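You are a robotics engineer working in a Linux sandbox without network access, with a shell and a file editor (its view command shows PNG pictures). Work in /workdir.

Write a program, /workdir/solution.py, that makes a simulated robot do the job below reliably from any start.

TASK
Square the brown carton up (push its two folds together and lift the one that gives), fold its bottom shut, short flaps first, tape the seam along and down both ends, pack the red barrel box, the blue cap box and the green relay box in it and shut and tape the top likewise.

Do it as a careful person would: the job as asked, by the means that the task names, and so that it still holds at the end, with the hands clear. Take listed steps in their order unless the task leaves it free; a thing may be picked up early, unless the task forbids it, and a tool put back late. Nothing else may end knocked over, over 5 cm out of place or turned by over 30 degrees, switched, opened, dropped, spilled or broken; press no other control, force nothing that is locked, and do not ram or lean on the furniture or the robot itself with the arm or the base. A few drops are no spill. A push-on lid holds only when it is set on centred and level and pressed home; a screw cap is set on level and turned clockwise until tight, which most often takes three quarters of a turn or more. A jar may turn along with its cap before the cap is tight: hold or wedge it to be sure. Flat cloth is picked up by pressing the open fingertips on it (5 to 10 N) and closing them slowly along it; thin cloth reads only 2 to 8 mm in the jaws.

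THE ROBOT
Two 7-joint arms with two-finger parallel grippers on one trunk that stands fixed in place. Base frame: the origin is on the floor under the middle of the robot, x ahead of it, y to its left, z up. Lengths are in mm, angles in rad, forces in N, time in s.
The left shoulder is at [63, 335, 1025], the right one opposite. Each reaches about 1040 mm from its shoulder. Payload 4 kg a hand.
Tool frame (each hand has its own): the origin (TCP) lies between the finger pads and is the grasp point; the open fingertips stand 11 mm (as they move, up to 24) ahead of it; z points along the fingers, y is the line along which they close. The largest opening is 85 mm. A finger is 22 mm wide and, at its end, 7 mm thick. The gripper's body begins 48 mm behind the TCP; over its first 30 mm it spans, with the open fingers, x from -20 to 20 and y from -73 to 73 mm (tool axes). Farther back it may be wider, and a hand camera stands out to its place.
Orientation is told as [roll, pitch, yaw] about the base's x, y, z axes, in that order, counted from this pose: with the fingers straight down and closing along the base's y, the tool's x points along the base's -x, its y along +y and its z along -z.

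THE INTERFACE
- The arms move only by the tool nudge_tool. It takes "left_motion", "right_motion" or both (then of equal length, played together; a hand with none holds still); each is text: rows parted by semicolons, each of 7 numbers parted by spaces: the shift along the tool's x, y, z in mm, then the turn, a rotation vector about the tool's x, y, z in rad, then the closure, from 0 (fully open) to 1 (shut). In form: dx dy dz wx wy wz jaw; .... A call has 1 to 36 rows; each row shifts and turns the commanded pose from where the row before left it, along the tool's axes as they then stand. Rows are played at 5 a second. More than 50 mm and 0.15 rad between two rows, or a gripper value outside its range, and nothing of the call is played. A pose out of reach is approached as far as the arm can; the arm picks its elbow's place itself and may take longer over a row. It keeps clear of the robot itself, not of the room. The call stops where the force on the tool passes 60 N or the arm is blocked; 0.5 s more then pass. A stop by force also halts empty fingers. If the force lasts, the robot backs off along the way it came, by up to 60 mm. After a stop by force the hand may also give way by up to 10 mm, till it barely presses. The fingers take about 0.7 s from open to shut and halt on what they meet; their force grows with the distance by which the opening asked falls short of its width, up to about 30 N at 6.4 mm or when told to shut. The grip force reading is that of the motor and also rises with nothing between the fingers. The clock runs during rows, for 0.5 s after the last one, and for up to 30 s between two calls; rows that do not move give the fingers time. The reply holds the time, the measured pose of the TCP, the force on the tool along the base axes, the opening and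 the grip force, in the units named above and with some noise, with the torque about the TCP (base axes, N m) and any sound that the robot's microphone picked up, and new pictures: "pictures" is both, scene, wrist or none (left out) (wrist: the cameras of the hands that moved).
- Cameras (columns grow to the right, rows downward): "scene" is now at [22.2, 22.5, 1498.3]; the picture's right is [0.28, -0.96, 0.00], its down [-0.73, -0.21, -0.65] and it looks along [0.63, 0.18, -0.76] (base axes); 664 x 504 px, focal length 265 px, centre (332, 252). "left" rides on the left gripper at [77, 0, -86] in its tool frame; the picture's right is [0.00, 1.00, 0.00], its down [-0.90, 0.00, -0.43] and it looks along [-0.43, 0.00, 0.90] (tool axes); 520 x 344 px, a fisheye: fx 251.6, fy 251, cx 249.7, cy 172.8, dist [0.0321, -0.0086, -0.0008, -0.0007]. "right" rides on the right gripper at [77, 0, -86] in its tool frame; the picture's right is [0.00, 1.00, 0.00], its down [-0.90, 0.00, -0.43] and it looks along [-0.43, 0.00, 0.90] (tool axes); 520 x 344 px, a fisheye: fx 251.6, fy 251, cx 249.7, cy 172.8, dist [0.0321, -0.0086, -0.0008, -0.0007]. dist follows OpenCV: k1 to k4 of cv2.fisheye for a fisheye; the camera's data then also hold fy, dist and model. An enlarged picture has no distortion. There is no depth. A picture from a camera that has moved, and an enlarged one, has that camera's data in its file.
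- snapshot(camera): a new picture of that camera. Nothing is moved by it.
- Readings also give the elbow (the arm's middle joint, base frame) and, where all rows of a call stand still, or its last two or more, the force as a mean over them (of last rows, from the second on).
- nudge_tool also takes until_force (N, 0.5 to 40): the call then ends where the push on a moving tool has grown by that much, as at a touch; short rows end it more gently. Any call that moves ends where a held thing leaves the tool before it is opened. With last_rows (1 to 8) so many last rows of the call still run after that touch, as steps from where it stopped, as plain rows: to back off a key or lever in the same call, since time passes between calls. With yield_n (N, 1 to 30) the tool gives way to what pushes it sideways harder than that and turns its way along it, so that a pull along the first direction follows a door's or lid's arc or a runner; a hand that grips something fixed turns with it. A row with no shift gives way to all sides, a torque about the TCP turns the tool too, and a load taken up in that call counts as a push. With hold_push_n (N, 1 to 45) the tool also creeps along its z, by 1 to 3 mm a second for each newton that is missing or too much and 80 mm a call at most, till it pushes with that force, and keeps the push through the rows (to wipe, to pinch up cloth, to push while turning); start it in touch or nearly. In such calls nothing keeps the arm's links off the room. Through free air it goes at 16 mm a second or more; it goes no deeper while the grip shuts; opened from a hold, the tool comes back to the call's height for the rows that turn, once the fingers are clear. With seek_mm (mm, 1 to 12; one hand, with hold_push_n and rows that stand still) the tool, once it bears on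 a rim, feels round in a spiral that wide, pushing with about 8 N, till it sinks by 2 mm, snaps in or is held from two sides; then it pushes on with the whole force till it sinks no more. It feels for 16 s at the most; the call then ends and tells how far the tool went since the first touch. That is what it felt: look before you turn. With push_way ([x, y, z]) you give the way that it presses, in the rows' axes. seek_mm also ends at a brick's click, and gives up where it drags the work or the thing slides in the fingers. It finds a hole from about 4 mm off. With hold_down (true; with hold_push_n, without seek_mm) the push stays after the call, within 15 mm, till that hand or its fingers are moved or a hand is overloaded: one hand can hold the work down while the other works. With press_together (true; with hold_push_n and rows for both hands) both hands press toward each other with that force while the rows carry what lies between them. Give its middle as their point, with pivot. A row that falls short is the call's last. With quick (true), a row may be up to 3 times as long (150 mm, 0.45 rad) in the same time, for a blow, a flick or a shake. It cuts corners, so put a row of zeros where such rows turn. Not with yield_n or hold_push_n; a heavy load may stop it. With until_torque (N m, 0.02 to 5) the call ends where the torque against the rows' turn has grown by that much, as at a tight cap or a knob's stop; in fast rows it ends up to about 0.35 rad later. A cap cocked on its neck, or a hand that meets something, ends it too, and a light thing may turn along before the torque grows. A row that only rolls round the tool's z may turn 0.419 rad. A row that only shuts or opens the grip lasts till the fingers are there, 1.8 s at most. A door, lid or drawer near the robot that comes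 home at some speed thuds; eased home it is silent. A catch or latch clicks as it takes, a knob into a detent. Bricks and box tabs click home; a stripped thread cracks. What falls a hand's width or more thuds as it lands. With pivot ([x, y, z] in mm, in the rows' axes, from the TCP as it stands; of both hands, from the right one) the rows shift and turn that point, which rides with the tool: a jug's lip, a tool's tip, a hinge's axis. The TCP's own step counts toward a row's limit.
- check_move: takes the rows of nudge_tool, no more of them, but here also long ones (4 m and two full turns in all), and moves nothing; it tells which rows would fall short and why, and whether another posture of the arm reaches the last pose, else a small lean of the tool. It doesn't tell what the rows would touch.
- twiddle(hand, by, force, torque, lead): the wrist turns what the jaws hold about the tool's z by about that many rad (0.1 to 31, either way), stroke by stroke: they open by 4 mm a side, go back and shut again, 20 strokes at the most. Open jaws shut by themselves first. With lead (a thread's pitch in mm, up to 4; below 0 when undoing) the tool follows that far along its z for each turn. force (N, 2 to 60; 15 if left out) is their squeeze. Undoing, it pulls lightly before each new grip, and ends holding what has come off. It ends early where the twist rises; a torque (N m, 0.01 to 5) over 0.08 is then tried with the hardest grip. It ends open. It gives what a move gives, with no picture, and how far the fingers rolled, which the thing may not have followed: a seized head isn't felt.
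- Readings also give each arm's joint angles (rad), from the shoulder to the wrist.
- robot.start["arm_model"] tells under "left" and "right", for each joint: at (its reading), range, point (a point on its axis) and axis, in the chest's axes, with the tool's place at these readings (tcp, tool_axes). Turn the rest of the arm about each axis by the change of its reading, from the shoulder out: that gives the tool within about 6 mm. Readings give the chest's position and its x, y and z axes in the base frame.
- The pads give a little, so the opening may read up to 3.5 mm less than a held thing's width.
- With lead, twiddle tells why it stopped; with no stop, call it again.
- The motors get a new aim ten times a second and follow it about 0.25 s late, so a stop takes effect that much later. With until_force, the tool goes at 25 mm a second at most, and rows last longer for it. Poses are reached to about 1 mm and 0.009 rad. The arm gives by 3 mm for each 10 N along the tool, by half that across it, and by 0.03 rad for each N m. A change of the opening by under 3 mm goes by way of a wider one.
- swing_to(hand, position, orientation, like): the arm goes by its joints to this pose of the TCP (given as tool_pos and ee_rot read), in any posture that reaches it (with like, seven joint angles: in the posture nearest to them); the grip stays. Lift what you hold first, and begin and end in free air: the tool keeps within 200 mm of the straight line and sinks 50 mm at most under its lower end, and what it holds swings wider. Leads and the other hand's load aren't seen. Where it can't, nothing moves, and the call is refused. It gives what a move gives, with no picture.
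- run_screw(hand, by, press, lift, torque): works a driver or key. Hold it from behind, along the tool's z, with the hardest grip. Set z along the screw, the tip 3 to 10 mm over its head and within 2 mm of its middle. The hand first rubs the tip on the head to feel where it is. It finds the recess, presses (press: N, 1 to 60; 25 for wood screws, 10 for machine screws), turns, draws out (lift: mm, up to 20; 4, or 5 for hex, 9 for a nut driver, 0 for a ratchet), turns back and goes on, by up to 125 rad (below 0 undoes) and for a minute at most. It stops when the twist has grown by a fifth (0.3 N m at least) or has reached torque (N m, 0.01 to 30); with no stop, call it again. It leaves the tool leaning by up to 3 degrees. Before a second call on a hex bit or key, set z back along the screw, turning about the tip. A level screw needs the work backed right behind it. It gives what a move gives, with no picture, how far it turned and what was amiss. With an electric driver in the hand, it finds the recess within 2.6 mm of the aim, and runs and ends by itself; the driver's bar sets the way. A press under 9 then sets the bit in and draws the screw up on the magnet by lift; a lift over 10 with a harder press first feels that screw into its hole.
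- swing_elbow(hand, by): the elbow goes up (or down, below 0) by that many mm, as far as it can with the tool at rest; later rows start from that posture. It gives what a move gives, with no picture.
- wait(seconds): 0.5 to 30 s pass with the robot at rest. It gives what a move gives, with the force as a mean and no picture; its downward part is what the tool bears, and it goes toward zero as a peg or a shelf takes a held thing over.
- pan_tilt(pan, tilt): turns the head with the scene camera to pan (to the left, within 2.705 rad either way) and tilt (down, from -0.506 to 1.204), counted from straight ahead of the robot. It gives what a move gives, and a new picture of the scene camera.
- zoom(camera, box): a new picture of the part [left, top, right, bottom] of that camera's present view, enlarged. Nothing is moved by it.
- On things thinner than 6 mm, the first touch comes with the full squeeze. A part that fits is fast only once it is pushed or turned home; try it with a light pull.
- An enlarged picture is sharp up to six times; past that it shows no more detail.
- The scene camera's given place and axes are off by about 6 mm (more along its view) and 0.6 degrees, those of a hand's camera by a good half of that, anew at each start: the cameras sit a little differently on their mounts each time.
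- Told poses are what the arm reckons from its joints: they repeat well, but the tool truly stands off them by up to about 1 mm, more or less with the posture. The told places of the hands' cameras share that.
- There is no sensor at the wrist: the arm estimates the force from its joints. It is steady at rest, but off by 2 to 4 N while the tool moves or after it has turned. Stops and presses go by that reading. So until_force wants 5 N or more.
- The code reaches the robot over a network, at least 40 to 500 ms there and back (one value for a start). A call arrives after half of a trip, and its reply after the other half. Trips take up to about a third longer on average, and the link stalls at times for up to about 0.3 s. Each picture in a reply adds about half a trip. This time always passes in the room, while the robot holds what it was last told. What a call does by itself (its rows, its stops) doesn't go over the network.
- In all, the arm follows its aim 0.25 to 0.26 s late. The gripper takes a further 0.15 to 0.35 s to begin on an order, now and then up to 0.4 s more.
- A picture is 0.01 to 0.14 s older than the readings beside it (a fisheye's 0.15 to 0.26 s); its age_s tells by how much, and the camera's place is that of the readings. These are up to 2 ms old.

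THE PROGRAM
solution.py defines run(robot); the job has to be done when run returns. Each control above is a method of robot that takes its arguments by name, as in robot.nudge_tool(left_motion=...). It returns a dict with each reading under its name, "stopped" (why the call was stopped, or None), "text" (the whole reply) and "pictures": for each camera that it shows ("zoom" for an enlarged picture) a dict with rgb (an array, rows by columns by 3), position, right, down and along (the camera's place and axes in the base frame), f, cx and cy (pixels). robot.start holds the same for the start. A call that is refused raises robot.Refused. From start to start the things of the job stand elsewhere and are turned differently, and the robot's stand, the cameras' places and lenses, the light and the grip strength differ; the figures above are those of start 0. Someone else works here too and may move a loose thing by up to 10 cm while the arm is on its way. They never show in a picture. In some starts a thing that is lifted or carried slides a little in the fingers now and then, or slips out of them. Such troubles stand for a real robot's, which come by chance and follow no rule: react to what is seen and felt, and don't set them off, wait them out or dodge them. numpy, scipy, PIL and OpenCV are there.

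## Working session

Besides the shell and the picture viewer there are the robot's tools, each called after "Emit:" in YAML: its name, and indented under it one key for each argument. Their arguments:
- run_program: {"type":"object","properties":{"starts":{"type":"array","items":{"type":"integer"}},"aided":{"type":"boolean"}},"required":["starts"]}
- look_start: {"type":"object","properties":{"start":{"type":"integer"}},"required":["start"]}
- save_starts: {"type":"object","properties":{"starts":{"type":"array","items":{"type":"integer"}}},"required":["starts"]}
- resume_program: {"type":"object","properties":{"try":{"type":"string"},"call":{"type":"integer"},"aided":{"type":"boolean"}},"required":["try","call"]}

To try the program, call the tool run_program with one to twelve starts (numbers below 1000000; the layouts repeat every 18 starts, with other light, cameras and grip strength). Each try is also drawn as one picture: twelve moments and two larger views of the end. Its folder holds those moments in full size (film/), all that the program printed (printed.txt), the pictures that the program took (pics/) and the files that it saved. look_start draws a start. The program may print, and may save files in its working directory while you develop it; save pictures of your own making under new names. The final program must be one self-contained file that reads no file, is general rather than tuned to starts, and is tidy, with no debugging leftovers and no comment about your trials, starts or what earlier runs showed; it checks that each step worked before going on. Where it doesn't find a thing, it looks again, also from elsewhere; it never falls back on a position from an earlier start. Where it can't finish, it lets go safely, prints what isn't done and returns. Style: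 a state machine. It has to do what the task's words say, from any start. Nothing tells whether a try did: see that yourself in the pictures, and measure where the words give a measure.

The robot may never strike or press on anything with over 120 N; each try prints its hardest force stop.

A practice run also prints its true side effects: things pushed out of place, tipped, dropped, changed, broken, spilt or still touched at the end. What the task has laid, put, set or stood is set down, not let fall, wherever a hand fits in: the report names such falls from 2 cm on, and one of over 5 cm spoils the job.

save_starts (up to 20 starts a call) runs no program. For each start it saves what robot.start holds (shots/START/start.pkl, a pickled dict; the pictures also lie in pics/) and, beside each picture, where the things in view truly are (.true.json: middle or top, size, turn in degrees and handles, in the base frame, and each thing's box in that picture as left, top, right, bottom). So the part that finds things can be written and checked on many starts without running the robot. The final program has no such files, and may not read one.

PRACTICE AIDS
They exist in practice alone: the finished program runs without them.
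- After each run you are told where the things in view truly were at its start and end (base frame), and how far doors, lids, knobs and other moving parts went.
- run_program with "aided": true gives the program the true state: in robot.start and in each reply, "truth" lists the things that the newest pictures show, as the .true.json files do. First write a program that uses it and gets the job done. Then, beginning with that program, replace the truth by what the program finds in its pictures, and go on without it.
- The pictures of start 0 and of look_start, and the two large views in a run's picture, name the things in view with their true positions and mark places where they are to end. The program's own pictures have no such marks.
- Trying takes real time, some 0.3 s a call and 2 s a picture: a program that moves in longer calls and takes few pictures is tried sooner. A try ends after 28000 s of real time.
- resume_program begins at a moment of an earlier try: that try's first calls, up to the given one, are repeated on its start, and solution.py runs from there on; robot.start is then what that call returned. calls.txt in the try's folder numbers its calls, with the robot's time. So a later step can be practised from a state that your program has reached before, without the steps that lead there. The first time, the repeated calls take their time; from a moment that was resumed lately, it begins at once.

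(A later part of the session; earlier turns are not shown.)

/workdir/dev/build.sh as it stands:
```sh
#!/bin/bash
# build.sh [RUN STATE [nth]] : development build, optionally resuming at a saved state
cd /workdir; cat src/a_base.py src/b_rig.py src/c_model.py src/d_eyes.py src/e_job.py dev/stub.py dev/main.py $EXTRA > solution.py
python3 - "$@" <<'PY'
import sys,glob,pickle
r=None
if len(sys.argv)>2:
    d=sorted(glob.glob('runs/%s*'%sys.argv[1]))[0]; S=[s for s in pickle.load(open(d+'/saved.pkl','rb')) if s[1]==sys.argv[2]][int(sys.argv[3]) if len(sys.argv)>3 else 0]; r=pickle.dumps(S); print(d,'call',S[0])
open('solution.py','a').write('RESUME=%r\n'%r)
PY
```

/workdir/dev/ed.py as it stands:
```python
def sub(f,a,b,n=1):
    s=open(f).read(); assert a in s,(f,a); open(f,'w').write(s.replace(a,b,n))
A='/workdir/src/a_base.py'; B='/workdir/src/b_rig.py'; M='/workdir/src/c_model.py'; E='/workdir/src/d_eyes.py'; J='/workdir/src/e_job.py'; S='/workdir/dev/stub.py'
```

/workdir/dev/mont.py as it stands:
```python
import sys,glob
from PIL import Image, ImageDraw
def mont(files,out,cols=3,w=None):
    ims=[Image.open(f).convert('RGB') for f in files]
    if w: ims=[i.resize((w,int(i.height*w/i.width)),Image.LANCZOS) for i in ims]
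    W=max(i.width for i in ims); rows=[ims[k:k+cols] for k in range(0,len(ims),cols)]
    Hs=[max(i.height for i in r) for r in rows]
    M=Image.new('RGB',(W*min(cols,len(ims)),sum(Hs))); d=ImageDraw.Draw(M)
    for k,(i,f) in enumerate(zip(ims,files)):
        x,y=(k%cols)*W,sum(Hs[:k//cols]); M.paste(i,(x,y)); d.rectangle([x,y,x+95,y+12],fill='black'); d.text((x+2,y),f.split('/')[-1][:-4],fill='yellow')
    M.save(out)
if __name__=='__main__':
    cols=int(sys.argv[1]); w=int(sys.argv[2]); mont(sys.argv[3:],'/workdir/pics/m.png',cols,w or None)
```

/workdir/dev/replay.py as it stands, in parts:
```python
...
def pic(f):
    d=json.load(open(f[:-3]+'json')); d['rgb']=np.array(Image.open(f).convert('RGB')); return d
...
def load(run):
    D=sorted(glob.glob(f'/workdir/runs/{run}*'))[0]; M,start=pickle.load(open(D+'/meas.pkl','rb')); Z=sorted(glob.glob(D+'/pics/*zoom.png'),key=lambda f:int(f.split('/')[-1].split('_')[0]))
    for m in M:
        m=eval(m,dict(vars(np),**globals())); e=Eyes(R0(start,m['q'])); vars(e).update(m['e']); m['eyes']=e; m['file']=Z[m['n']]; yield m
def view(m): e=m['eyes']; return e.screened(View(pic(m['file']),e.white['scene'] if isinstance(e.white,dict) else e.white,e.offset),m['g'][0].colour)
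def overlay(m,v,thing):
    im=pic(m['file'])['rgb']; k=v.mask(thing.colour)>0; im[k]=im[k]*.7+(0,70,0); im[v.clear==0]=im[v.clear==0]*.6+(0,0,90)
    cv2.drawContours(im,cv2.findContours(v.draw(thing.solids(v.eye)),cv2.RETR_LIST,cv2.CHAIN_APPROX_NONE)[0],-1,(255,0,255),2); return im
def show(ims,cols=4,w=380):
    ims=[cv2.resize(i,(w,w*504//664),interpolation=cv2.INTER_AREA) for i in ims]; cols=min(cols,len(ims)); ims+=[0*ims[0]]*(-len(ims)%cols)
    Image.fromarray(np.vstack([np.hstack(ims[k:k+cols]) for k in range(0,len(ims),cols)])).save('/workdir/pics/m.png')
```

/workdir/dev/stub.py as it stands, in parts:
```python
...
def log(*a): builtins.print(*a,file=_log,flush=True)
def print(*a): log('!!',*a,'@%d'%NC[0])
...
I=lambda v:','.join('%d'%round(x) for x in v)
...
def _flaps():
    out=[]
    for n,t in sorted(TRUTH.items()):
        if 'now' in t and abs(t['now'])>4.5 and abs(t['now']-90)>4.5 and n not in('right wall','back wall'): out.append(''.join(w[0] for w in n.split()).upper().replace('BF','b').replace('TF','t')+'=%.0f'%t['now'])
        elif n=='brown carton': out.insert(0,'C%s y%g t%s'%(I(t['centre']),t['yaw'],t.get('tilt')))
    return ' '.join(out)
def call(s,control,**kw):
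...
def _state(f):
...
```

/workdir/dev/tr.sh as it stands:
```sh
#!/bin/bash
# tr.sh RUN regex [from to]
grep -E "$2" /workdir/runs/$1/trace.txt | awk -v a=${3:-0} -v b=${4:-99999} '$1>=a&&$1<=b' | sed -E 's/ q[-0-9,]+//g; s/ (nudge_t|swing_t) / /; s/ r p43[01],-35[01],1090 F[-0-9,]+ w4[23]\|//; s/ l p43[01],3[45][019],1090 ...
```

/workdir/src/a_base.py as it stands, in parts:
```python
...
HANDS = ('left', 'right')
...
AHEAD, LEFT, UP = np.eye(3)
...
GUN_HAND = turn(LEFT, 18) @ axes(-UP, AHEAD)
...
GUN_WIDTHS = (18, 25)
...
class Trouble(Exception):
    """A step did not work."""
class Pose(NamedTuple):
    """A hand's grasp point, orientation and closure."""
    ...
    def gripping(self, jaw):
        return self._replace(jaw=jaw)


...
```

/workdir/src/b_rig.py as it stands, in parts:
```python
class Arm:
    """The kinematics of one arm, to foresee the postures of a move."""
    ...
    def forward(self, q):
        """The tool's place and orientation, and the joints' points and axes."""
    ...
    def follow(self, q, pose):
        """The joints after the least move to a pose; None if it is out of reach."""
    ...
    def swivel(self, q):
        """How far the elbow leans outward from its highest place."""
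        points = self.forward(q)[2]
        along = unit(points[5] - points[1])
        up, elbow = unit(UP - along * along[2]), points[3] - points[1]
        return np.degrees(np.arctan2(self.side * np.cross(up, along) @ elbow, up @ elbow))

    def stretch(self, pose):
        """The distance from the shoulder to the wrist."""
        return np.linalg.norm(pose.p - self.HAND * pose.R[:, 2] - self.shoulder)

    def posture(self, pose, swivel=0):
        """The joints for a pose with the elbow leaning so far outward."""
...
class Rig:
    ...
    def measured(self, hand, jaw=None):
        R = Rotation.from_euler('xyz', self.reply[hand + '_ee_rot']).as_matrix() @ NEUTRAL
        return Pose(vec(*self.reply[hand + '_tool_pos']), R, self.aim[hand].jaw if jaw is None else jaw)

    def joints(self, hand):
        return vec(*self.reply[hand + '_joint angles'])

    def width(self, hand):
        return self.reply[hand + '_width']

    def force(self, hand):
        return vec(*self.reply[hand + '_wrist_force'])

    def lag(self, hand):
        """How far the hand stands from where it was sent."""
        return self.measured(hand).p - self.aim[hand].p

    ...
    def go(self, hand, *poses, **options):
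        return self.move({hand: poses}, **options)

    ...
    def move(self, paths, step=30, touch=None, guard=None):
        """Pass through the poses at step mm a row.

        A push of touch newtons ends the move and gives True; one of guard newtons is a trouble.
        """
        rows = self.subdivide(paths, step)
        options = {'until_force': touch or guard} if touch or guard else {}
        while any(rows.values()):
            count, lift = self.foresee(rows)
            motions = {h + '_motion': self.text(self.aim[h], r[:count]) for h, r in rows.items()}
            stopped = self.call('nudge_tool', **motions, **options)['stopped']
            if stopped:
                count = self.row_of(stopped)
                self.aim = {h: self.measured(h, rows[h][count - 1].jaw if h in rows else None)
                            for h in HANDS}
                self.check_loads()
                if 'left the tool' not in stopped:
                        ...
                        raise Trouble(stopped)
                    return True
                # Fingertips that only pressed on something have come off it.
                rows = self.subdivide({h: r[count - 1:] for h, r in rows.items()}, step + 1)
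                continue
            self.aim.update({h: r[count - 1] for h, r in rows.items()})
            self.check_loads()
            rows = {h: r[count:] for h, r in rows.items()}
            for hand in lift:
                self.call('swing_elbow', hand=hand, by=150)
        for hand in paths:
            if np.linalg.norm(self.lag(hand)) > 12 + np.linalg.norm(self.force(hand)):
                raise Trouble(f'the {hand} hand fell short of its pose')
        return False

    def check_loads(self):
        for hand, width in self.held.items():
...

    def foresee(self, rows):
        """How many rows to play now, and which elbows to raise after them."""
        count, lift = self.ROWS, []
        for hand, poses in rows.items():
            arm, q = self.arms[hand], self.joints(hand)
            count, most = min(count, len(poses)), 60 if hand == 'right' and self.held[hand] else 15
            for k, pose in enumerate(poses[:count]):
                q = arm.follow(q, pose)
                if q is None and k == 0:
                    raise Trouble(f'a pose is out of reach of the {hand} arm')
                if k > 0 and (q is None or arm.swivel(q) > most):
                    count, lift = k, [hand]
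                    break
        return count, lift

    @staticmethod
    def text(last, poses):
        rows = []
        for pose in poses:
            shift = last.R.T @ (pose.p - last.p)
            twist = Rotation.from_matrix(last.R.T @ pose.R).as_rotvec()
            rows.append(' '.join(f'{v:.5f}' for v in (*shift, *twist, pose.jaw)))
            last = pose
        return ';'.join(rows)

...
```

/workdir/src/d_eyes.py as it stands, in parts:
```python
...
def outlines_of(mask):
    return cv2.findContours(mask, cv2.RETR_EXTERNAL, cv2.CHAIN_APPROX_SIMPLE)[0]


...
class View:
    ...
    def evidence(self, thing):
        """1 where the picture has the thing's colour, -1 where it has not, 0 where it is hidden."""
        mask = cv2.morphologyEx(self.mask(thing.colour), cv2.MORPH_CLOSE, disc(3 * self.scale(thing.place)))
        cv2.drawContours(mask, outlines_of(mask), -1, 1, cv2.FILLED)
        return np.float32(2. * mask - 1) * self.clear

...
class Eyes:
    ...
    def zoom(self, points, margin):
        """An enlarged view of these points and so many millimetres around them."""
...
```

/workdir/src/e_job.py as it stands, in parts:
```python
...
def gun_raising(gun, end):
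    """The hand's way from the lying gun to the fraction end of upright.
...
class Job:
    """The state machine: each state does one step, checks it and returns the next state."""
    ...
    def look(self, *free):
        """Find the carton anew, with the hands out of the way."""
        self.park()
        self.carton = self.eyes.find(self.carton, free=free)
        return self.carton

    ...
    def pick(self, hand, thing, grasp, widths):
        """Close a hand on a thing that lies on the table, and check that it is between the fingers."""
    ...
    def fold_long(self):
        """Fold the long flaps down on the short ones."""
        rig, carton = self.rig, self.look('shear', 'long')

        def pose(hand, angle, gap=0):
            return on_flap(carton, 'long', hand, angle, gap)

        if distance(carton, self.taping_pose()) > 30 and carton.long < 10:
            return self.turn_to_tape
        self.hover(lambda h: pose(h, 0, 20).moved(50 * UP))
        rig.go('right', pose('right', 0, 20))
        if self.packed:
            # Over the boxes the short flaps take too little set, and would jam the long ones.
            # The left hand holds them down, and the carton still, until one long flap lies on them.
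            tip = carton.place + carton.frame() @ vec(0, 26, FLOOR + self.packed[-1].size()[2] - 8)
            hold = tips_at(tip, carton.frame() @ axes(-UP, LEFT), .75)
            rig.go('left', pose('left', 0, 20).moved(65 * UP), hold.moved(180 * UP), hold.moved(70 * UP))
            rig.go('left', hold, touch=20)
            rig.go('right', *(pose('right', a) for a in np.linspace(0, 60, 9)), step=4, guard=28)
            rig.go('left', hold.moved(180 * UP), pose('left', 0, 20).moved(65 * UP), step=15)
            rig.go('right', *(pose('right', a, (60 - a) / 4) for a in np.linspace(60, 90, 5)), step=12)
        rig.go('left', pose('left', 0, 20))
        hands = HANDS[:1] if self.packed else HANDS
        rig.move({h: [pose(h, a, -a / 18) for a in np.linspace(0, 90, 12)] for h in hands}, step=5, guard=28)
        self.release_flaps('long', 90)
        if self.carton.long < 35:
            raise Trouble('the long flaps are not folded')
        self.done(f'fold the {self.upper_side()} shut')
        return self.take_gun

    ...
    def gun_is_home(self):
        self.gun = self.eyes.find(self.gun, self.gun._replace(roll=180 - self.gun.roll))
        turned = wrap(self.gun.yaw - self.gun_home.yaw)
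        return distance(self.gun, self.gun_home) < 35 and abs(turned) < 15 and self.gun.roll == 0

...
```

```bash
cd /workdir && rm -rf bak/src051 && cp -r src bak/src051
dev/tr.sh 051_start10 '.' 284 298 | cut -c1-150; grep -E "^29[0-7] " runs/051_start10/trace.txt | sed -E 's/ l p[^|]*\|//' | cut -c1-140; echo; dev/tr.sh 051_start15 '.' 211 218; echo; dev/tr.sh 051_start14 '.' 455 460;  dev/tr.sh 051_start14 '.' 513 517; echo;  dev/tr.sh 051_start12 'square' 68 90; python3 - <<'E'
exec(open('dev/replay.py').read())
ims=[]
for m in load('051_start15'):
    if isinstance(m['r'],Gun) and m['r'].roll: ims+=[pic(m['file'])['rgb'],overlay(m,view(m),m['t'])]; break
for m in load('051_start14'):
    if isinstance(m['r'],Box) and m['m']>.3: ims+=[overlay(m,view(m),m['r'])]; break
for m in load('051_start12'):
    if m['state']=='check_stance': ims+=[overlay(m,view(m),m['r'])]; print(m['r']); break
show(ims,4,380)
E
```

```text
284 swing_e turn_over:6/carry:8/tumble:15 t615 l p572,96,846 F-1,6,-3 w70| r p571,-98,847 F-2,-6,-2 w70| C573,75,841 y0 t90  
285 turn_over:6/carry:8/tumble:15 t616 l p571,96,837 F-1,6,0 w70| r p571,-99,837 F-2,-6,-1 w70| C573,75,832 y0 t90  
286 swing_e turn_over:6/carry:8/tumble:15 t621 l p571,96,837 F0,4,-2 w70| r p571,-99,837 F-2,-6,-1 w70| C573,75,832 y0 t90  
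287 turn_over:6/carry:8/tumble:15 t623 l p570,95,804 F0,5,0 w70| r p570,-100,803 F-2,-7,-1 w70| C572,74,799 y0 t90  
288 turn_over:6/carry:8/tumble:16 t624 l p570,95,798 F-1,5,15 w70| r p570,-99,793 F-1,-8,4 w71| C572,74,792 y1 t91  
289 turn_over:6/carry:8/tumble:17 t626 l p569,95,797 F-1,-3,-1 w70| r p568,-104,790 F-1,2,0 w70| C572,71,790 y0 t90  stopped in row 4 (right hand): th
290 turn_over:6/carry:8/tumble:17 t627 l p570,118,798 F3,-6,9 w70| r p568,-124,792 F-2,3,0 w70| C572,71,790 y0 t90  
291 turn_over:6/carry:8/tumble:19 t629 l p570,131,873 F0,-2,-2 w70| r p570,-135,872 F-2,2,0 w70| C572,71,790 y0 t90  
292 swing_e turn_over:6/carry:8/tumble:19 t630 l p570,131,873 F1,-2,-2 w70| r p570,-134,872 F-2,2,-1 w70| C572,71,790 y0 t90  
293 recover:2/back_off:5 t632 l p557,149,893 F-1,-4,-1 w70| r p557,-153,892 F-1,4,0 w70| C572,71,790 y0 t90  
294 check_stance:2/park:7 t633 l p556,151,981 F-1,-4,-1 w70| r p557,-153,891 F-1,3,0 w70| C572,71,790 y0 t90  
295 check_stance:2/park:9 t638 l p430,350,1090 F1,-3,0 w70| r p557,-153,891 F-1,2,0 w70| C572,71,790 y0 t90  
296 check_stance:2/park:9 t639 r p557,-153,891 F0,2,0 w70| C572,71,790 y0 t90  
297 recover:2/back_off:5 t641 r p544,-170,911 F-1,2,0 w70| C572,71,790 y0 t90  
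298 recover:2/back_off:5 t642 r p541,-174,915 F-1,2,0 w70| C572,71,790 y0 t90  
290 nudge_t turn_over:6/carry:8/tumble:17 t627 r p568,-124,792 q6,102,8,223,83,-122,-202 F-2,3,0 w70| C572,71,790 y0 t90  
291 nudge_t turn_over:6/carry:8/tumble:19 t629 r p570,-135,872 q-12,64,-20,207,140,-53,-288 F-2,2,0 w70| C572,71,790 y0 t90  
292 swing_e turn_over:6/carry:8/tumble:19 t630 r p570,-134,872 q-12,64,-20,207,140,-53,-288 F-2,2,-1 w70| C572,71,790 y0 t90  
293 nudge_t recover:2/back_off:5 t632 r p557,-153,892 q-18,57,-20,210,150,-56,-296 F-1,4,0 w70| C572,71,790 y0 t90  
294 nudge_t check_stance:2/park:7 t633 r p557,-153,891 q-17,57,-20,210,150,-56,-296 F-1,3,0 w70| C572,71,790 y0 t90  
295 swing_t check_stance:2/park:9 t638 r p557,-153,891 q-17,57,-20,210,150,-56,-296 F-1,2,0 w70| C572,71,790 y0 t90  
296 nudge_t check_stance:2/park:9 t639 r p557,-153,891 q-17,57,-20,210,150,-56,-296 F0,2,0 w70| C572,71,790 y0 t90  
297 nudge_t recover:2/back_off:5 t641 r p544,-170,911 q-22,51,-18,213,161,-60,-305 F-1,2,0 w70| C572,71,790 y0 t90  

211 tape:36 t592 l p546,-48,936 F0,4,17 w0| r p247,-129,1031 F-2,0,-4 w23| C460,-17,864 y-170 t90  
212 tape:36 t593 l p547,-48,936 F-1,4,16 w0| r p257,-127,1038 F-3,0,-1 w23| C460,-17,864 y-170 t90 snap 
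213 tape:40 t594 l p546,-48,936 F-1,4,17 w0| r p238,-130,1038 F0,2,-3 w22| C460,-17,864 y-170 t90  
214 tape:41 t596 l p545,-46,983 F2,2,-4 w0| r p238,-130,1038 F0,2,-3 w22| C460,-15,864 y-170 t90  
215 lay_gun_down:8 t600 l p545,-46,983 F1,1,-3 w0| r p311,-272,1107 F0,2,-4 w22| C460,-15,864 y-170 t90  
216 lay_gun_down:10 t605 l p545,-46,983 F2,2,-2 w0| r p542,-263,1054 F1,1,2 w13| C460,-15,864 y-170 t90  
217 lay_gun_down:11 t606 l p545,-46,983 F0,2,-3 w0| r p542,-263,1054 F1,-1,0 w0| C460,-15,864 y-170 t90  stopped in row 1 (right hand): the held 
218 recover:2/back_off:5 t609 l p549,-31,1009 F0,1,-4 w42| r p542,-263,1054 F1,-1,0 w0| C460,-15,864 y-170 t90  

456 take_gun:9/pick:6 t1078 r p416,-452,772 F1,2,-1 w51| C340,-10,790 y23 t90 Bt=53  
457 take_gun:9/pick:7 t1079 r p416,-452,773 F2,1,-1 w22| C340,-10,790 y23 t90 Bt=53  
459 take_gun:11 t1086 r p425,-280,905 F-1,1,0 w0| C341,0,790 y19 t90 Bt=53 Ft=53  stopped in row 27 (right hand): the held
460 recover:2/back_off:5 t1087 r p425,-280,905 F-1,1,0 w43| C341,0,790 y19 t90 Bt=53 Ft=53  
513 take_gun:9/pick:6 t1184 r p414,-454,772 F0,1,2 w51| C345,-14,790 y23 t90 Bt=53  
514 take_gun:9/pick:7 t1186 r p414,-454,773 F0,1,2 w22| C345,-14,790 y23 t90 Bt=53  
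516 take_gun:11 t1192 r p418,-287,898 F-2,0,1 w0| C347,-8,790 y21 t90 Bt=53 Ft=52  stopped in row 26 (right hand): the held
517 recover:2/back_off:5 t1193 r p418,-286,898 F-2,0,1 w42| C347,-8,790 y21 t90 Bt=53 Ft=52  

68 swing_e square:28 t130 l p512,77,763 F0,2,-1 w55| r p501,-195,883 F0,-2,0 w55| C515,-55,745 y-90 t1  
69 square:28 t131 l p512,78,763 F0,1,-2 w56| r p501,-181,885 F0,-3,0 w55| C515,-55,747 y-90 t2  
71 wait square:33 t144 l p512,78,763 F0,0,-2 w55| r p501,-181,885 F1,-3,-1 w55| C515,-55,746 y-90 t2  
72 square:35 t147 l p512,71,762 F0,0,0 w55| r p501,-279,858 F0,1,-1 w55| C513,-57,742 y-90 t0 LW=48  
73 square:36 t149 l p512,79,932 F-1,1,0 w56| r p501,-279,858 F1,1,-2 w55| C513,-56,742 y-90 t0 LW=48  
74 square:37 t157 l p509,68,957 F-3,-1,-2 w56| r p501,-279,858 F1,-1,1 w55| C513,-54,742 y-90 t0 LW=47  
75 square:37 t159 l p509,68,958 F-3,0,-2 w70| r p501,-279,858 F1,-2,0 w55| C513,-54,742 y-90 t0 LW=47  
76 square:38 t162 l p509,49,808 F-2,2,-1 w71| r p501,-279,858 F1,-2,0 w55| C514,-54,742 y-90 t0 LW=47  
77 square:40 t166 l p509,81,820 F0,1,-2 w70| r p501,-182,884 F-1,-4,0 w55| C514,-52,742 y-90 t0  
78 square:42 t168 l p509,81,819 F0,2,-2 w71| r p515,-186,847 F1,-3,2 w71| C516,-50,742 y-89 t0  
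79 swing_e square:42 t169 l p509,81,819 F0,2,-2 w71| r p514,-186,847 F0,-4,2 w71| C516,-50,742 y-89 t0  
80 square:42 t170 l p509,81,819 F0,4,-2 w71| r p513,-188,832 F2,-3,2 w71| C516,-49,742 y-89 t0  
81 swing_e square:42 t171 l p509,81,819 F0,4,-2 w71| r p514,-188,831 F1,-4,4 w71| C516,-49,742 y-89 t0  
82 square:42 t172 l p509,81,819 F-1,4,-2 w71| r p513,-188,828 F1,-3,1 w70| C516,-48,742 y-88 t0 LW=85  
83 swing_e square:42 t173 l p509,81,819 F-1,3,-3 w71| r p512,-188,827 F2,-4,2 w71| C516,-48,742 y-89 t0 LW=84  
84 square:42 t174 l p508,81,819 F-2,3,-2 w71| r p512,-187,824 F1,-4,1 w71| C516,-48,742 y-89 t0 LW=84  
85 swing_e square:42 t175 l p508,80,819 F-2,3,-2 w71| r p512,-188,824 F0,-4,1 w71| C515,-48,742 y-89 t0 LW=84  
86 square:42 t176 l p508,80,819 F-2,3,-2 w71| r p510,-188,823 F2,-3,2 w71| C514,-49,744 y-89 t1 LW=84  
87 swing_e square:42 t178 l p508,80,819 F-2,3,-2 w71| r p510,-188,822 F1,-5,1 w71| C514,-49,744 y-89 t1 LW=84  
88 square:42 t179 l p508,81,819 F-2,3,-2 w71| r p510,-188,819 F2,-4,3 w71| C512,-51,746 y-90 t2 LW=85  
89 square:43/tumble:11 t180 l p508,79,820 F-2,8,-4 w78| r p510,-185,820 F3,-11,2 w71| C510,-52,746 y-90 t2  
90 square:43/tumble:15 t182 l p509,81,840 F-2,2,-3 w70| r p511,-187,841 F0,-1,1 w70| C508,-33,755 y-86 t7 LW=67  stopped in row 3 (right hand): the held 
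Carton(stance='lying', place=array([478.5286,  12.7876, 740.    ]), yaw=np.float64(88.65744523341212), shear=np.float64(49.31974692207166), short=0, long=0)
```

View /workdir/pics/m.png

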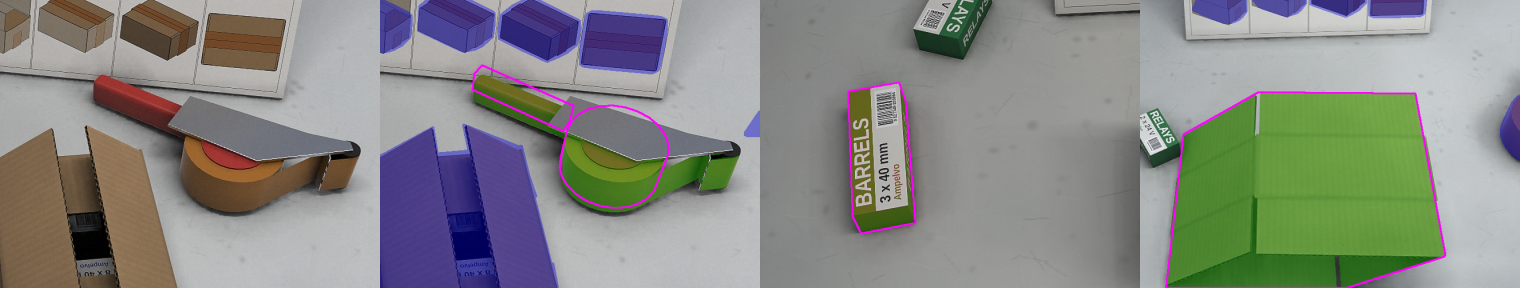

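```bash
cd /workdir && grep -E "turn_over:6" runs/051_start10/trace.txt | sed -E 's/ l p[^|]*\|//; s/turn_over:6\///; s/ F.*//' | cut -c1-140 | head -34; echo; grep -E "turn_over:6" runs/047_start2/trace.txt | sed -E 's/ l p[^|]*\|//; s/turn_over:6\///; s/ F.*//' | tail -12; cat dev/sim.py | head -95
```

```text
247 swing_t carry:5/hover:3 t546 r p430,-350,1090 q-2,14,4,157,0,144,7
248 nudge_t carry:5/hover:3 t547 r p430,-350,1090 q-2,14,4,157,0,144,7
249 swing_t carry:5/hover:3 t551 r p558,-240,978 q-12,45,2,166,-64,103,-116
250 nudge_t carry:5/hover:3 t552 r p558,-240,978 q-12,45,2,166,-64,103,-116
251 nudge_t carry:5/hover:4 t554 r p559,-239,919 q-14,53,0,174,-70,89,-104
253 nudge_t carry:6 t556 r p566,-207,867 q-15,108,2,108,-71,166,-158
254 nudge_t carry:8/tumble:11 t557 r p569,-191,868 q-13,108,1,108,-72,164,-160
255 nudge_t carry:8/tumble:15 t560 r p569,-130,915 q-28,61,-39,192,-112,55,-51
256 swing_e carry:8/tumble:15 t562 r p569,-130,915 q-28,61,-39,192,-112,55,-51
257 nudge_t carry:8/tumble:15 t563 r p569,-124,909 q-42,67,-62,200,-130,36,-21
258 swing_e carry:8/tumble:15 t564 r p569,-124,909 q-42,67,-62,200,-130,36,-21
259 nudge_t carry:8/tumble:15 t566 r p569,-118,900 q-51,76,-78,207,-182,23,44
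260 swing_e carry:8/tumble:15 t567 r p569,-118,900 q-20,62,-30,208,-174,55,25
261 nudge_t carry:8/tumble:15 t569 r p569,-100,866 q9,78,2,226,-233,103,100
262 nudge_t carry:8/tumble:16 t570 r p569,-98,856 q9,82,2,226,-235,106,103
263 nudge_t carry:8/tumble:17 t572 r p568,-124,856 q3,82,4,226,-226,109,102
264 nudge_t carry:8/tumble:19 t575 r p571,-148,979 q28,50,34,158,-78,110,-115
271 swing_t carry:5/hover:3 t592 r p430,-350,1090 q-1,14,6,157,-1,144,7
272 nudge_t carry:5/hover:3 t593 r p430,-350,1090 q-1,14,6,157,-1,144,7
273 swing_t carry:5/hover:3 t598 r p571,-148,978 q6,50,1,157,-63,102,-127
274 nudge_t carry:5/hover:3 t599 r p571,-148,978 q6,50,1,157,-63,102,-127
275 nudge_t carry:5/hover:4 t600 r p571,-148,918 q4,58,-2,165,-68,88,-116
277 nudge_t carry:6 t603 r p576,-115,857 q0,115,-2,94,-73,166,-168
278 nudge_t carry:8/tumble:11 t604 r p576,-100,857 q3,116,-2,94,-74,165,-170
279 nudge_t carry:8/tumble:15 t607 r p573,-99,862 q-19,75,-36,183,-104,55,-62
280 swing_e carry:8/tumble:15 t608 r p572,-99,862 q-19,75,-37,183,-104,55,-62
281 nudge_t carry:8/tumble:15 t609 r p572,-99,854 q-34,81,-59,192,-115,33,-38
282 swing_e carry:8/tumble:15 t611 r p571,-99,854 q-34,81,-59,192,-115,33,-38
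283 nudge_t carry:8/tumble:15 t612 r p570,-99,846 q-57,104,-102,199,-122,-8,-7
284 swing_e carry:8/tumble:15 t615 r p571,-98,847 q-54,100,-96,199,-47,-2,-85
285 nudge_t carry:8/tumble:15 t616 r p571,-99,837 q-59,111,-104,206,-39,-20,-78
286 swing_e carry:8/tumble:15 t621 r p571,-99,837 q-2,77,-12,208,118,-68,-267
287 nudge_t carry:8/tumble:15 t623 r p570,-100,803 q13,98,8,223,75,-118,-206
288 nudge_t carry:8/tumble:16 t624 r p570,-99,793 q13,102,7,222,74,-122,-203

259 nudge_t carry:8/tumble:11 t633 r p530,-46,856 q10,112,-5,109,-77,157,-175
260 nudge_t carry:8/tumble:15 t636 r p526,-47,862 q-7,71,-37,190,-108,51,-73
261 swing_e carry:8/tumble:15 t637 r p526,-47,862 q4,68,-20,190,-119,60,-66
262 nudge_t carry:8/tumble:15 t638 r p525,-48,855 q-8,71,-39,198,-138,43,-35
263 swing_e carry:8/tumble:15 t639 r p525,-48,855 q-8,71,-39,198,-138,43,-35
264 nudge_t carry:8/tumble:15 t640 r p524,-48,846 q-8,73,-39,207,-180,40,14
265 swing_e carry:8/tumble:15 t642 r p524,-48,846 q-8,73,-39,207,-180,40,14
266 nudge_t carry:8/tumble:15 t644 r p521,-48,804 q29,93,4,233,-254,114,105
267 nudge_t carry:8/tumble:16 t646 r p521,-48,792 q29,98,4,232,-255,119,107
268 nudge_t carry:8/tumble:17 t647 r p519,-49,791 q28,98,5,232,-253,118,107
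269 nudge_t carry:8/tumble:17 t649 r p520,-74,793 q22,98,8,234,-245,120,107
270 nudge_t carry:8/tumble:19 t653 r p523,-98,979 q40,47,34,163,-77,111,-129
"""offline kinematic run of the job on all layouts: python3 dev/sim.py [layouts]"""
import sys,os,pickle,json,glob,traceback,numpy as np
os.chdir('/tmp'); W='/workdir/'
ns={}
for f in ('src/a_base.py','src/b_rig.py','src/c_model.py','src/d_eyes.py','src/e_job.py'): exec(compile(open(W+f).read(),W+f,'exec'),ns)
globals().update({k:v for k,v in ns.items() if not k.startswith('__') and k!='print'})
NAMES={'red':'red barrel box','blue':'blue cap box','green':'green relay box','orange and red':'red tape gun'}
def layout(s):
    T={}
    for f in glob.glob(W+f'shots/{s}/pics/*.true.json'):
        d=json.load(open(f)); d=d if isinstance(d,list) else d.get('things',d)
        for t in d: T[t['name']]=t
    T.setdefault('brown carton',dict(centre=[500,50,742],yaw=-90))
    g={0:(609,-331),1:(509,-331),8:(509,-331),15:(609,-381),16:(559,-381)}.get(s)
    if g: T['red tape gun']=dict(centre=[*g,769],yaw=10)
    T.setdefault('leaflet',dict(centre=[T['red tape gun']['centre'][0]+285,-60,873],yaw=-85))
    return T
BODY=np.array([(0,0,10,15),(0,45,-50,28),(0,-45,-50,28),(82,0,-100,22),(-42,0,-104,20),(0,0,-130,42),(0,0,-220,42),(0,0,-309,48)],float)
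def where():
    f=sys._getframe()
    while 'e_job' not in f.f_code.co_filename: f=f.f_back
    return str(f.f_lineno)
class Fake:
    class Refused(Exception): pass
    def __init__(s,n):
        s.o=pickle.load(open(W+f'shots/{n}/start.pkl','rb')); s.start=dict(s.o); s.LAYOUT=layout(n); s.A={h:Arm(h,s.o) for h in HANDS}
        s.q={h:np.array(s.o[h+'_joint angles']) for h in HANDS}; s.P={h:Pose(np.array(s.o[h+'_tool_pos']),Rotation.from_euler('xyz',s.o[h+'_ee_rot']).as_matrix()@NEUTRAL,0) for h in HANDS}; s.m={}; s.state=''; s.ne=0
    def out(s):
        for h in HANDS: s.o[h+'_tool_pos']=list(s.P[h].p); s.o[h+'_ee_rot']=list(Rotation.from_matrix(s.P[h].R@NEUTRAL).as_euler('xyz')); s.o[h+'_joint angles']=list(s.q[h])
        return dict(s.o,stopped=None,text='heard: snap',time_s=0)
    def rec(s,k,v):
        if v<s.m.get(k,(1e9,))[0]: s.m[k]=(v,s.state+':'+where())
    def check(s):
        B={}; T=s.LAYOUT; g=np.array(T['red tape gun']['centre'])
        for h in HANDS:
            p,R,P,_=s.A[h].forward(s.q[h]); B[h]=np.vstack([np.c_[p+BODY[:,:3]@R.T,BODY[:,3]],np.c_[np.linspace(P[5],P[3],6),np.full(6,48)]])
            s.rec('j6'+h[0],s.q[h][5]*100); [s.rec('lim%d%s'%(i+1,h[0]),100*(s.A[h].limits[1][i]-abs(s.q[h][i]))) for i in (4,5,6)]; s.rec('far',733-s.A[h].stretch(Pose(p,R,0))); s.rec('near',s.A[h].stretch(Pose(p,R,0))-243)
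            s.rec('table',(B[h][3:,2]-B[h][3:,3]-TABLE).min())
        s.rec('gap',(np.linalg.norm(B['left'][:,None,:3]-B['right'][:,:3],axis=2)-B['left'][:,None,3]-B['right'][:,3]).min())
        s.rec('wall',(g[1]+916-B['left'][:,1]-B['left'][:,3]).min()); A=np.vstack(list(B.values()))
        if s.job.rig.held['right']: G=R@GUN_HAND.T; A=np.vstack([A,np.r_[p+G@(GUN_ROLL-GUN_GRIP),58],np.r_[p+G@(vec(-145,-17,0)-GUN_GRIP),15]]); s.rec('handle_x',A[-1,0])
        L=(A[:,:3]-T['leaflet']['centre'])@turn(UP,T['leaflet']['yaw']+90); u=np.clip((L[:,0]+97)*.451+(L[:,2]+133)*.892,0,297)
        s.rec('leaf',(np.linalg.norm(L-np.c_[u*.451-97,np.clip(L[:,1],-210,210),u*.892-133],axis=1)-A[:,3]).min())
    def nudge_tool(s,**kw):
        rows={h:[np.array(r.split(),float) for r in kw[h+'_motion'].split(';')] for h in HANDS if h+'_motion' in kw}
        for i in range(len(list(rows.values())[0])):
            for h in rows:
                r=rows[h][i]; p,R,_=s.P[h]; assert np.linalg.norm(r[:3])<=50 and np.linalg.norm(r[3:6])<=.15
                s.P[h]=Pose(p+R@r[:3],R@Rotation.from_rotvec(r[3:6]).as_matrix(),0); s.q[h]=s.A[h].follow(s.q[h],s.P[h])
            s.check()
        return s.out()
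    def swing_to(s,hand,position,orientation,like):
        s.P[hand]=Pose(np.array(position),Rotation.from_euler('xyz',orientation).as_matrix()@NEUTRAL,0); q=s.A[hand].follow(np.array(like),s.P[hand]); assert q is not None,'swing'
        for x in np.linspace(s.q[hand],q,8): s.q[hand]=x; s.check()
        return s.out()
    def swing_elbow(s,hand,by):
        s.ne+=1; q=s.A[hand].posture(s.P[hand])
        if s.q[hand][5]<0: q[4:]=np.radians(wrap(np.degrees(q[4:])*(1,-1,1)+(180,0,180)))
        q=s.A[hand].follow(.75*q+.25*s.q[hand],s.P[hand])
        if q is not None: s.q[hand]=q
        return s.out()
    def __getattr__(s,n): return lambda **kw: s.out()
class FakeView:
    def contrast(s,*a): return 1
    def colours_at(s,p): return np.ones(p.shape)*vec(3,1,3)[:,None,None]
class FakeEyes(Eyes):
    def sight_tips(s,h): return None
    def calibrate(s,S): pass
    def note_drawings(s): pass
    def confirm(s,t): pass
    def view_of(s,t): return FakeView()
    from_hand=view_of
    def hub(s): return np.ones(3)
    def table_edge(s): return s.rig.robot.LAYOUT['red tape gun']['centre'][0]-211
    def search(s,c,*a,**k):
        T=s.rig.robot.LAYOUT; s.scene={'position':vec(25,0,1495)}; t=T[NAMES.get(c.colour,'brown carton')]
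        return c._replace(place=vec(*t['centre'][:2],TABLE),yaw=t['yaw']+180*isinstance(c,Carton))
    def measure(s,g,free=()): return g[0]._replace(place=g[0].place+NOISE*vec(*RNG.uniform(-1,1,2),0),yaw=g[0].yaw+NOISE*RNG.uniform(-.5,.5))
NOISE=float(os.environ.get('NOISE',0)); RNG=np.random.default_rng(int(os.environ.get('SEED',0)))
ns['Eyes']=FakeEyes; _lag=Rig.lag; Rig.lag=lambda s,h:_lag(s,h)+3*SIDE[h]*LEFT
Rig.width=lambda s,h: s.held[h] or ({'left':45,'right':22}[h] if sys._getframe(1).f_code.co_name=='pick' else 4) if hasattr(s,'held') else 85
def one(n):
    f=Fake(n); job=f.job=Job(f); msg=''; state=job.survey; seq=[]
    try:
        while state: f.state=state.__name__; seq.append(f.state); job.visits[state]+=1; state=state(); assert len(seq)<80
    except Exception as e: msg='FAIL %s %r line %s'%(f.state,e,[t.lineno for t in traceback.extract_tb(e.__traceback__) if 'e_job' in t.filename])
    lim=dict(j6l=5,j6r=5,far=10,near=10,table=40,gap=18,wall=30,leaf=20,handle_x=60)
    return '%d n%d/%d %s '%(n,len(seq),f.ne,msg)+' '.join('%s=%.0f(%s)'%(k,*v) for k,v in f.m.items() if v[0]<lim.get(k,8))
if __name__=='__main__':
    import multiprocessing as mp
    for r in mp.Pool(2).imap(one,[int(a) for a in sys.argv[1:]] or range(18)): print(r,flush=True)
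```

```bash
cd /workdir && cat > /tmp/a.py <<'E'
exec(open('dev/replay.py').read())
import re
rows=[]
for D in glob.glob('runs/051*'):
    start=pickle.load(open(D+'/meas.pkl','rb'))[1]; A={h:Arm(h,start) for h in HANDS}; prev=None
    for l in open(D+'/trace.txt'):
        q=[np.array(x.split(','),float)/100 for x in re.findall(r' q([-0-9,]+)',l)]
        if ' swing_e' in l:
            k=int(np.argmax([np.abs(q[i]-prev[i]).max()*1000*(np.abs(q[i]-prev[i]).max()>.02)+A[HANDS[i]].swivel(prev[i]) for i in (0,1)])); a=A[HANDS[k]]
            p,R,P,_=a.forward(prev[k]); top=a.forward(a.posture(Pose(p,R,0)))[2][3][2]
            rows.append((a.swivel(prev[k]),a.swivel(q[k]),top-P[3][2],a.forward(q[k])[2][3][2]-P[3][2],prev[k][5]))
        prev=q
r=np.array(rows); print(len(r))
for lo,hi in ((0,4),(4,6),(6,8),(8,10),(10,12),(12,15),(15,20),(20,30),(30,60),(60,300)):
    s=r[(r[:,2]>=lo)&(r[:,2]<hi)]; mv=np.abs(s[:,0]-s[:,1])>1
    if len(s): print(lo,hi,len(s),'moved',mv.sum(),'sw before %.0f'%s[:,0].mean(),'after',np.percentile(s[mv,1],(0,50,100)).round() if mv.any() else '','q6 unmoved',np.percentile(s[~mv,4],(0,50,100)).round(2) if (~mv).any() else '')
E
python3 /tmp/a.py; grep -i -m3 -A2 "swing_elbow" runs/051_start10/calls.txt | cut -c1-200; for r in runs/051*; do python3 - $r <<'E'
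import sys,re
m=[(9,''),(9,'')]
for l in open(sys.argv[1]+'/trace.txt'):
    for k,x in enumerate(re.findall(r' q([-0-9,]+)',l)): m[k]=min(m[k],(int(x.split(',')[5])/100,l.split()[2][:14]))
print(sys.argv[1][9:],m)
E
done
```

```text
202
0 4 9 moved 1 sw before 11 after [5. 5. 5.] q6 unmoved [-0.61  0.49  1.62]
4 6 15 moved 14 sw before 13 after [3. 7. 9.] q6 unmoved [0.81 0.81 0.81]
6 8 45 moved 45 sw before 13 after [ 5.  7. 10.] q6 unmoved 
8 10 44 moved 44 sw before 15 after [ 6.  9. 12.] q6 unmoved 
10 12 7 moved 7 sw before 16 after [10. 11. 12.] q6 unmoved 
12 15 14 moved 14 sw before 17 after [ 1. 13. 14.] q6 unmoved 
15 20 28 moved 28 sw before 20 after [ 3.  7. 11.] q6 unmoved 
20 30 19 moved 19 sw before 27 after [-1.  4. 14.] q6 unmoved 
30 60 15 moved 15 sw before 31 after [ 2. 12. 16.] q6 unmoved 
60 300 2 moved 2 sw before 50 after [ 6. 25. 44.] q6 unmoved 
67 127.8 s swing_elbow
68 128.8 s nudge_tool
69 128.9 s zoom
--
78 167.1 s swing_elbow
79 167.8 s nudge_tool
80 169.0 s swing_elbow
81 170.0 s nudge_tool
82 171.1 s swing_elbow
start10 [(0.42, 'turn_over:6/ca'), (-1.22, 'turn_over:6/ca')]
start11 [(0.42, 'take_box:20/pi'), (0.37, 'square:42')]
start12 [(0.43, 'square:28'), (0.37, 'square:42')]
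start13 [(0.43, 'turn_over:6/ca'), (0.23, 'turn_over:6/ca')]
start14 [(0.02, 'fold_long:23'), (0.39, 'fetch_gun:15/p')]
start15 [(0.39, 'take_box:20/pi'), (0.43, 'turn_over:6/ca')]
start16 [(0.44, 'turn_over:6/ca'), (0.42, 'turn_over:6/ca')]
start17 [(0.31, 'take_box:20/pi'), (0.44, 'turn_over:6/ca')]
start5 [(0.2, 'fold_long:23'), (0.44, 'turn_over:6/ca')]
start6 [(0.43, 'turn_over:6/ca'), (0.2, 'turn_over:6/ca')]
start8 [(0.05, 'take_box:20/pi'), (0.32, 'turn_over:6/ca')]
start9 [(0.46, 'fold_long:23'), (0.43, 'turn_over:6/ca')]
```

```bash
cd /workdir && python3 - <<'E'
exec(open('dev/ed.py').read())
s=open(B).read()
a=s.index("    def foresee"); b=s.index("    @staticmethod\n    def text")
s=s[:a]+'''    def foresee(self, hand, poses):
        """How many rows a hand can play before its elbow has to be raised."""
        arm, q = self.arms[hand], self.joints(hand)
        if arm.stretch(poses[0]) > 738:
            raise Trouble(f'a pose is out of reach of the {hand} arm')
        most = 60 if hand == 'right' and self.held[hand] else max(18, arm.swivel(q) + 6)
        for k, pose in enumerate(poses[:self.ROWS]):
            q = arm.follow(q, pose)
            if q is None or arm.swivel(q) > most:
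                return max(k, 1)
        return min(len(poses), self.ROWS)

'''+s[b:]
open(B,'w').write(s)
sub(B,"count, lift = self.foresee(rows)","count = min(self.foresee(h, r) for h, r in rows.items())")
sub(B,"""            for hand in lift:
                self.call('swing_elbow', hand=hand, by=150)
        for hand in paths:
            if np.linalg.norm(self.lag(hand)) > 12 + np.linalg.norm(self.force(hand)):
                raise Trouble(f'the {hand} hand fell short of its pose')
""","""            for hand in paths:
                if np.linalg.norm(self.lag(hand)) > 12 + np.linalg.norm(self.force(hand)):
                    raise Trouble(f'the {hand} hand fell short of its pose')
                if rows[hand] and self.arms[hand].swivel(self.joints(hand)) > 11:
                    self.call('swing_elbow', hand=hand, by=150)
""")
sub(E,"""        cv2.drawContours(mask, outlines_of(mask), -1, 1, cv2.FILLED)
""","""        if isinstance(thing, Carton):
            cv2.drawContours(mask, outlines_of(mask), -1, 1, cv2.FILLED)
""")
sub(J,"np.linspace(0, 60, 9)), step=4, guard=28)","np.linspace(0, 60, 9)), step=4, guard=40)")
E
dev/tr.sh 051_start13 'fold_long:(1[7-9]|2[0-4]) ' 300; dev/tr.sh 051_start6 'fold_long:(1[7-9]|2[0-4]) ' 300;  dev/tr.sh 051_start9 'fold_long:(1[7-8]) ' 300; 
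cat > dev/x_g.py <<'E'


def take_gun(self):
    self.look('shear', 'long'); self.gun_is_home()
    path = gun_raising(self.gun, 1); rig=self.rig
    self.pick('right', self.gun, path[0].gripping(.4), GUN_WIDTHS)
    for k in range(1,21,2):
        rig.go('right', *path[k:k+2], step=12); t=TRUTH.get('red tape gun',{}); G=rig.measured('right').R@GUN_HAND.T
        log(k+1,'tilt',t.get('tilt'),'%.0f'%np.degrees(np.arccos(G[2,2])),I(rig.force('right')),(G.T@rig.reply['right_ft_torque']*10),rig.width('right'),_flaps())
        if k>7: self.eyes.zoom(rig.measured('right').p[None]-80*UP,170)
Job.take_gun=_state(take_gun); Job.MOST_SETBACKS=1; Job.give_up=lambda s:s.eyes.zoom(s.rig.measured('right').p[None]-80*UP,250)
E
EXTRA=dev/x_g.py dev/build.sh 051_start14 take_gun 1
```

```text
398 fold_long:17 t959 l p470,-60,804 F-1,0,10 w21| r p484,-199,918 F0,1,0 w0| C464,-9,790 y6 t90 Lt=99 Rt=99  
399 fold_long:18 t965 l p471,-54,805 F-2,1,3 w21| r p481,-140,900 F-1,-4,4 w0| C465,-4,790 y7 t90 Bt=41 Lt=98 Rt=98  stopped in row 27 (right hand): the forc
414 fold_long:17 t1010 l p468,-49,803 F-2,2,9 w21| r p479,-188,918 F-1,0,0 w0| C465,2,790 y5 t90 Bt=19 Lt=100 Rt=99  
415 fold_long:18 t1016 l p469,-49,803 F-1,3,9 w21| r p474,-118,889 F0,-1,5 w0| C465,2,790 y5 t90 Bt=59 Lt=100 Rt=99  
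416 fold_long:19 t1020 l p460,38,983 F0,0,0 w0| r p474,-118,888 F1,0,3 w0| C465,2,790 y5 t90 Bt=59  
417 fold_long:20 t1022 l p460,38,983 F0,0,0 w0| r p474,-114,866 F-1,5,15 w0| C465,2,790 y5 t90  
418 fold_long:21 t1023 l p460,38,918 F-1,0,1 w0| r p474,-114,866 F-1,4,16 w0| C465,2,790 y5 t90  
419 fold_long:23 t1030 l p468,-36,866 F1,-4,7 w0| r p474,-115,866 F-2,3,14 w0| C466,1,790 y5 t90  
402 fold_long:17 t916 l p470,-60,802 F-2,1,12 w21| r p484,-199,919 F0,-1,0 w0| C464,-9,790 y7 t90 Lt=100 Rt=100  
403 fold_long:18 t922 l p470,-53,800 F-4,10,12 w21| r p479,-138,895 F-3,-17,18 w0| C464,-7,790 y7 t90 Bt=47 Lt=101 Rt=101  
404 fold_long:19 t927 l p459,28,983 F-1,0,0 w0| r p477,-128,889 F1,-1,3 w0| C463,-2,790 y7 t90 Bt=55  
405 fold_long:20 t928 l p459,27,983 F0,0,-1 w0| r p477,-124,865 F-1,5,12 w0| C463,-2,790 y7 t90  
406 fold_long:21 t929 l p459,27,918 F0,-1,1 w0| r p477,-124,865 F-1,5,12 w0| C463,-2,790 y7 t90  
407 fold_long:23 t936 l p468,-46,865 F0,-3,5 w0| r p477,-124,865 F0,3,12 w0| C464,-4,790 y7 t90  
398 fold_long:17 t1066 l p472,-59,802 F2,1,13 w21| r p486,-198,918 F0,0,1 w0| C467,-8,790 y6 t90 Lt=100 Rt=100  
399 fold_long:18 t1073 l p472,-52,801 F-3,10,14 w21| r p480,-137,895 F-1,-18,19 w0| C467,-6,790 y7 t90 Bt=47 Lt=101 Rt=101  
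runs/051_start14 call 447
```

Emit:
resume_program:
  try: "051_start14"
  call: 447
  aided: true

```text
start 14: the program ran to its end; ended at 1086 s after 15 calls; force stops 0; side effects: none; picture: runs/052_start14/film.png
truly, at the start (base frame, mm): brown carton middle [458.0, -50.0, 742.0], turned -99.0 degrees; red barrel box middle [501.0, 179.0, 755.0], turned 8.0 degrees; brown carton inside top [417.0, -44.0, 818.0], turned -99.0 degrees; blue cap box middle [470.0, 330.0, 758.0], turned 57.0 degrees; green relay box middle [652.0, 195.0, 756.0], turned 164.0 degrees; brown carton back top flap middle [520.0, -212.0, 751.0], turned to 0.0 degrees (shut 90.0, open 0.0); brown carton front top flap middle [544.0, -64.0, 742.0], turned to 0.0 degrees (shut 90.0, open 0.0); brown carton back wall middle [435.0, -198.0, 751.0], turned to 178.0 degrees (shut 90.0, open 0.0); brown carton left top flap middle [545.0, -29.0, 748.0], turned to 0.0 degrees (shut 90.0, open 0.0); brown carton left wall middle [464.0, -16.0, 748.0], turned to 2.0 degrees (shut 90.0, open 0.0); leaflet middle [772.0, -105.0, 873.0], turned -86.0 degrees; brown carton back bottom flap middle [349.0, -185.0, 751.0], turned to 0.0 degrees (shut 90.0, open 0.0); brown carton front bottom flap middle [373.0, -37.0, 742.0], turned to 0.0 degrees (shut 90.0, open 0.0); brown carton left bottom flap middle [383.0, -3.0, 748.0], turned to 0.0 degrees (shut 90.0, open 0.0); red tape gun middle [459.0, -431.0, 769.0], turned 10.0 degrees
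truly, at the end (base frame, mm): brown carton middle [340.0, -7.0, 790.0], turned 22.0 degrees; red barrel box middle [443.0, -48.0, 762.0], turned -69.0 degrees; brown carton inside top [369.0, -78.0, 748.0], turned 22.0 degrees; blue cap box middle [297.0, -107.0, 765.0], turned -67.0 degrees; green relay box middle [371.0, -79.0, 760.0], turned 113.0 degrees; red tape gun middle [439.0, -265.0, 769.0], turned -8.0 degrees; brown carton back top flap middle [387.0, -121.0, 861.0], turned to 52.8 degrees (shut 90.0, open 0.0); brown carton back wall middle [398.0, -150.0, 790.0], turned to 90.4 degrees (shut 90.0, open 0.0); brown carton left top flap middle [301.0, -106.0, 836.0], turned to 87.4 degrees (shut 90.0, open 0.0); brown carton back bottom flap middle [384.0, -114.0, 742.0], turned to 90.0 degrees (shut 90.0, open 0.0); brown carton right top flap middle [438.0, -51.0, 836.0], turned to 87.4 degrees (shut 90.0, open 0.0); brown carton left wall middle [265.0, -120.0, 790.0], turned to 89.6 degrees (shut 90.0, open 0.0); brown carton front top flap middle [352.0, -35.0, 861.0], turned to 52.6 degrees (shut 90.0, open 0.0); brown carton left bottom flap middle [301.0, -106.0, 745.0], turned to 89.7 degrees (shut 90.0, open 0.0); brown carton right wall middle [473.0, -37.0, 790.0], turned to 89.6 degrees (shut 90.0, open 0.0); brown carton right bottom flap middle [438.0, -51.0, 745.0], turned to 89.7 degrees (shut 90.0, open 0.0)
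truly, parts that move: brown carton back top flap turns from 90 (shut) to 0 (open) degrees: 0 at the start, -0.9 to 90.3 on the way, 52.8 at the end; brown carton front top flap turns from 90 (shut) to 0 (open) degrees: 0 at the start, -3.4 to 90.3 on the way, 52.6 at the end; brown carton back wall turns from 90 (shut) to 0 (open) degrees: 178 at the start, 45 to 178 on the way, 90.4 at the end; brown carton left top flap turns from 90 (shut) to 0 (open) degrees: 0 at the start, 0 to 126.4 on the way, 87.4 at the end; brown carton left wall turns from 90 (shut) to 0 (open) degrees: 2 at the start, 2 to 135 on the way, 89.6 at the end; brown carton back bottom flap turns from 90 (shut) to 0 (open) degrees: 0 at the start, -0.1 to 90.4 on the way, 90 at the end; brown carton front bottom flap turns from 90 (shut) to 0 (open) degrees: 0 at the start, -0.6 to 90.5 on the way, 90 at the end; brown carton left bottom flap turns from 90 (shut) to 0 (open) degrees: 0 at the start, -0.2 to 148.9 on the way, 89.7 at the end
```

```bash
cd /workdir && sed -i 's/vec(0, 26, FLOOR/vec(0, 31, FLOOR/' src/e_job.py; cat runs/052*/log.txt | cut -c1-200; python3 dev/mont.py 4 330 $(ls runs/052*/pics/*zoom.png | tail -6 | head -4)
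```

```text
== take_gun 448
  see m uprigh 370,-80,22,-2,78,58 m0.07 e-1,1,-1
  see m orange 459,-426,11,0 m0.11 e0,1,0
  see c orange 457,-427,11,0 m0.06 e-2,0,0
2 tilt 10 10 -1,0,-3 [ 0.1 -1.1  0.6] 22.0 C340,-10,790 y23 t90 Bt=53
4 tilt 21 21 -2,0,-3 [-0.3 -1.1  0.5] 22.0 C340,-10,790 y23 t90 Bt=53 Ft=53
6 tilt 31 31 -1,0,-3 [0.  1.6 0.2] 22.0 C340,-10,790 y23 t90 Bt=53 Ft=53
8 tilt 41 41 -1,1,-3 [-0.8  0.1 -0.7] 22.0 C340,-10,790 y23 t90 Bt=53 Ft=53
  INHAND red tape  44,-54,-89 tilt 0 @461 take_gun:5 w0
  AT take_gun:5/go:1
!! take_gun: the load slipped out of the right hand @461
```

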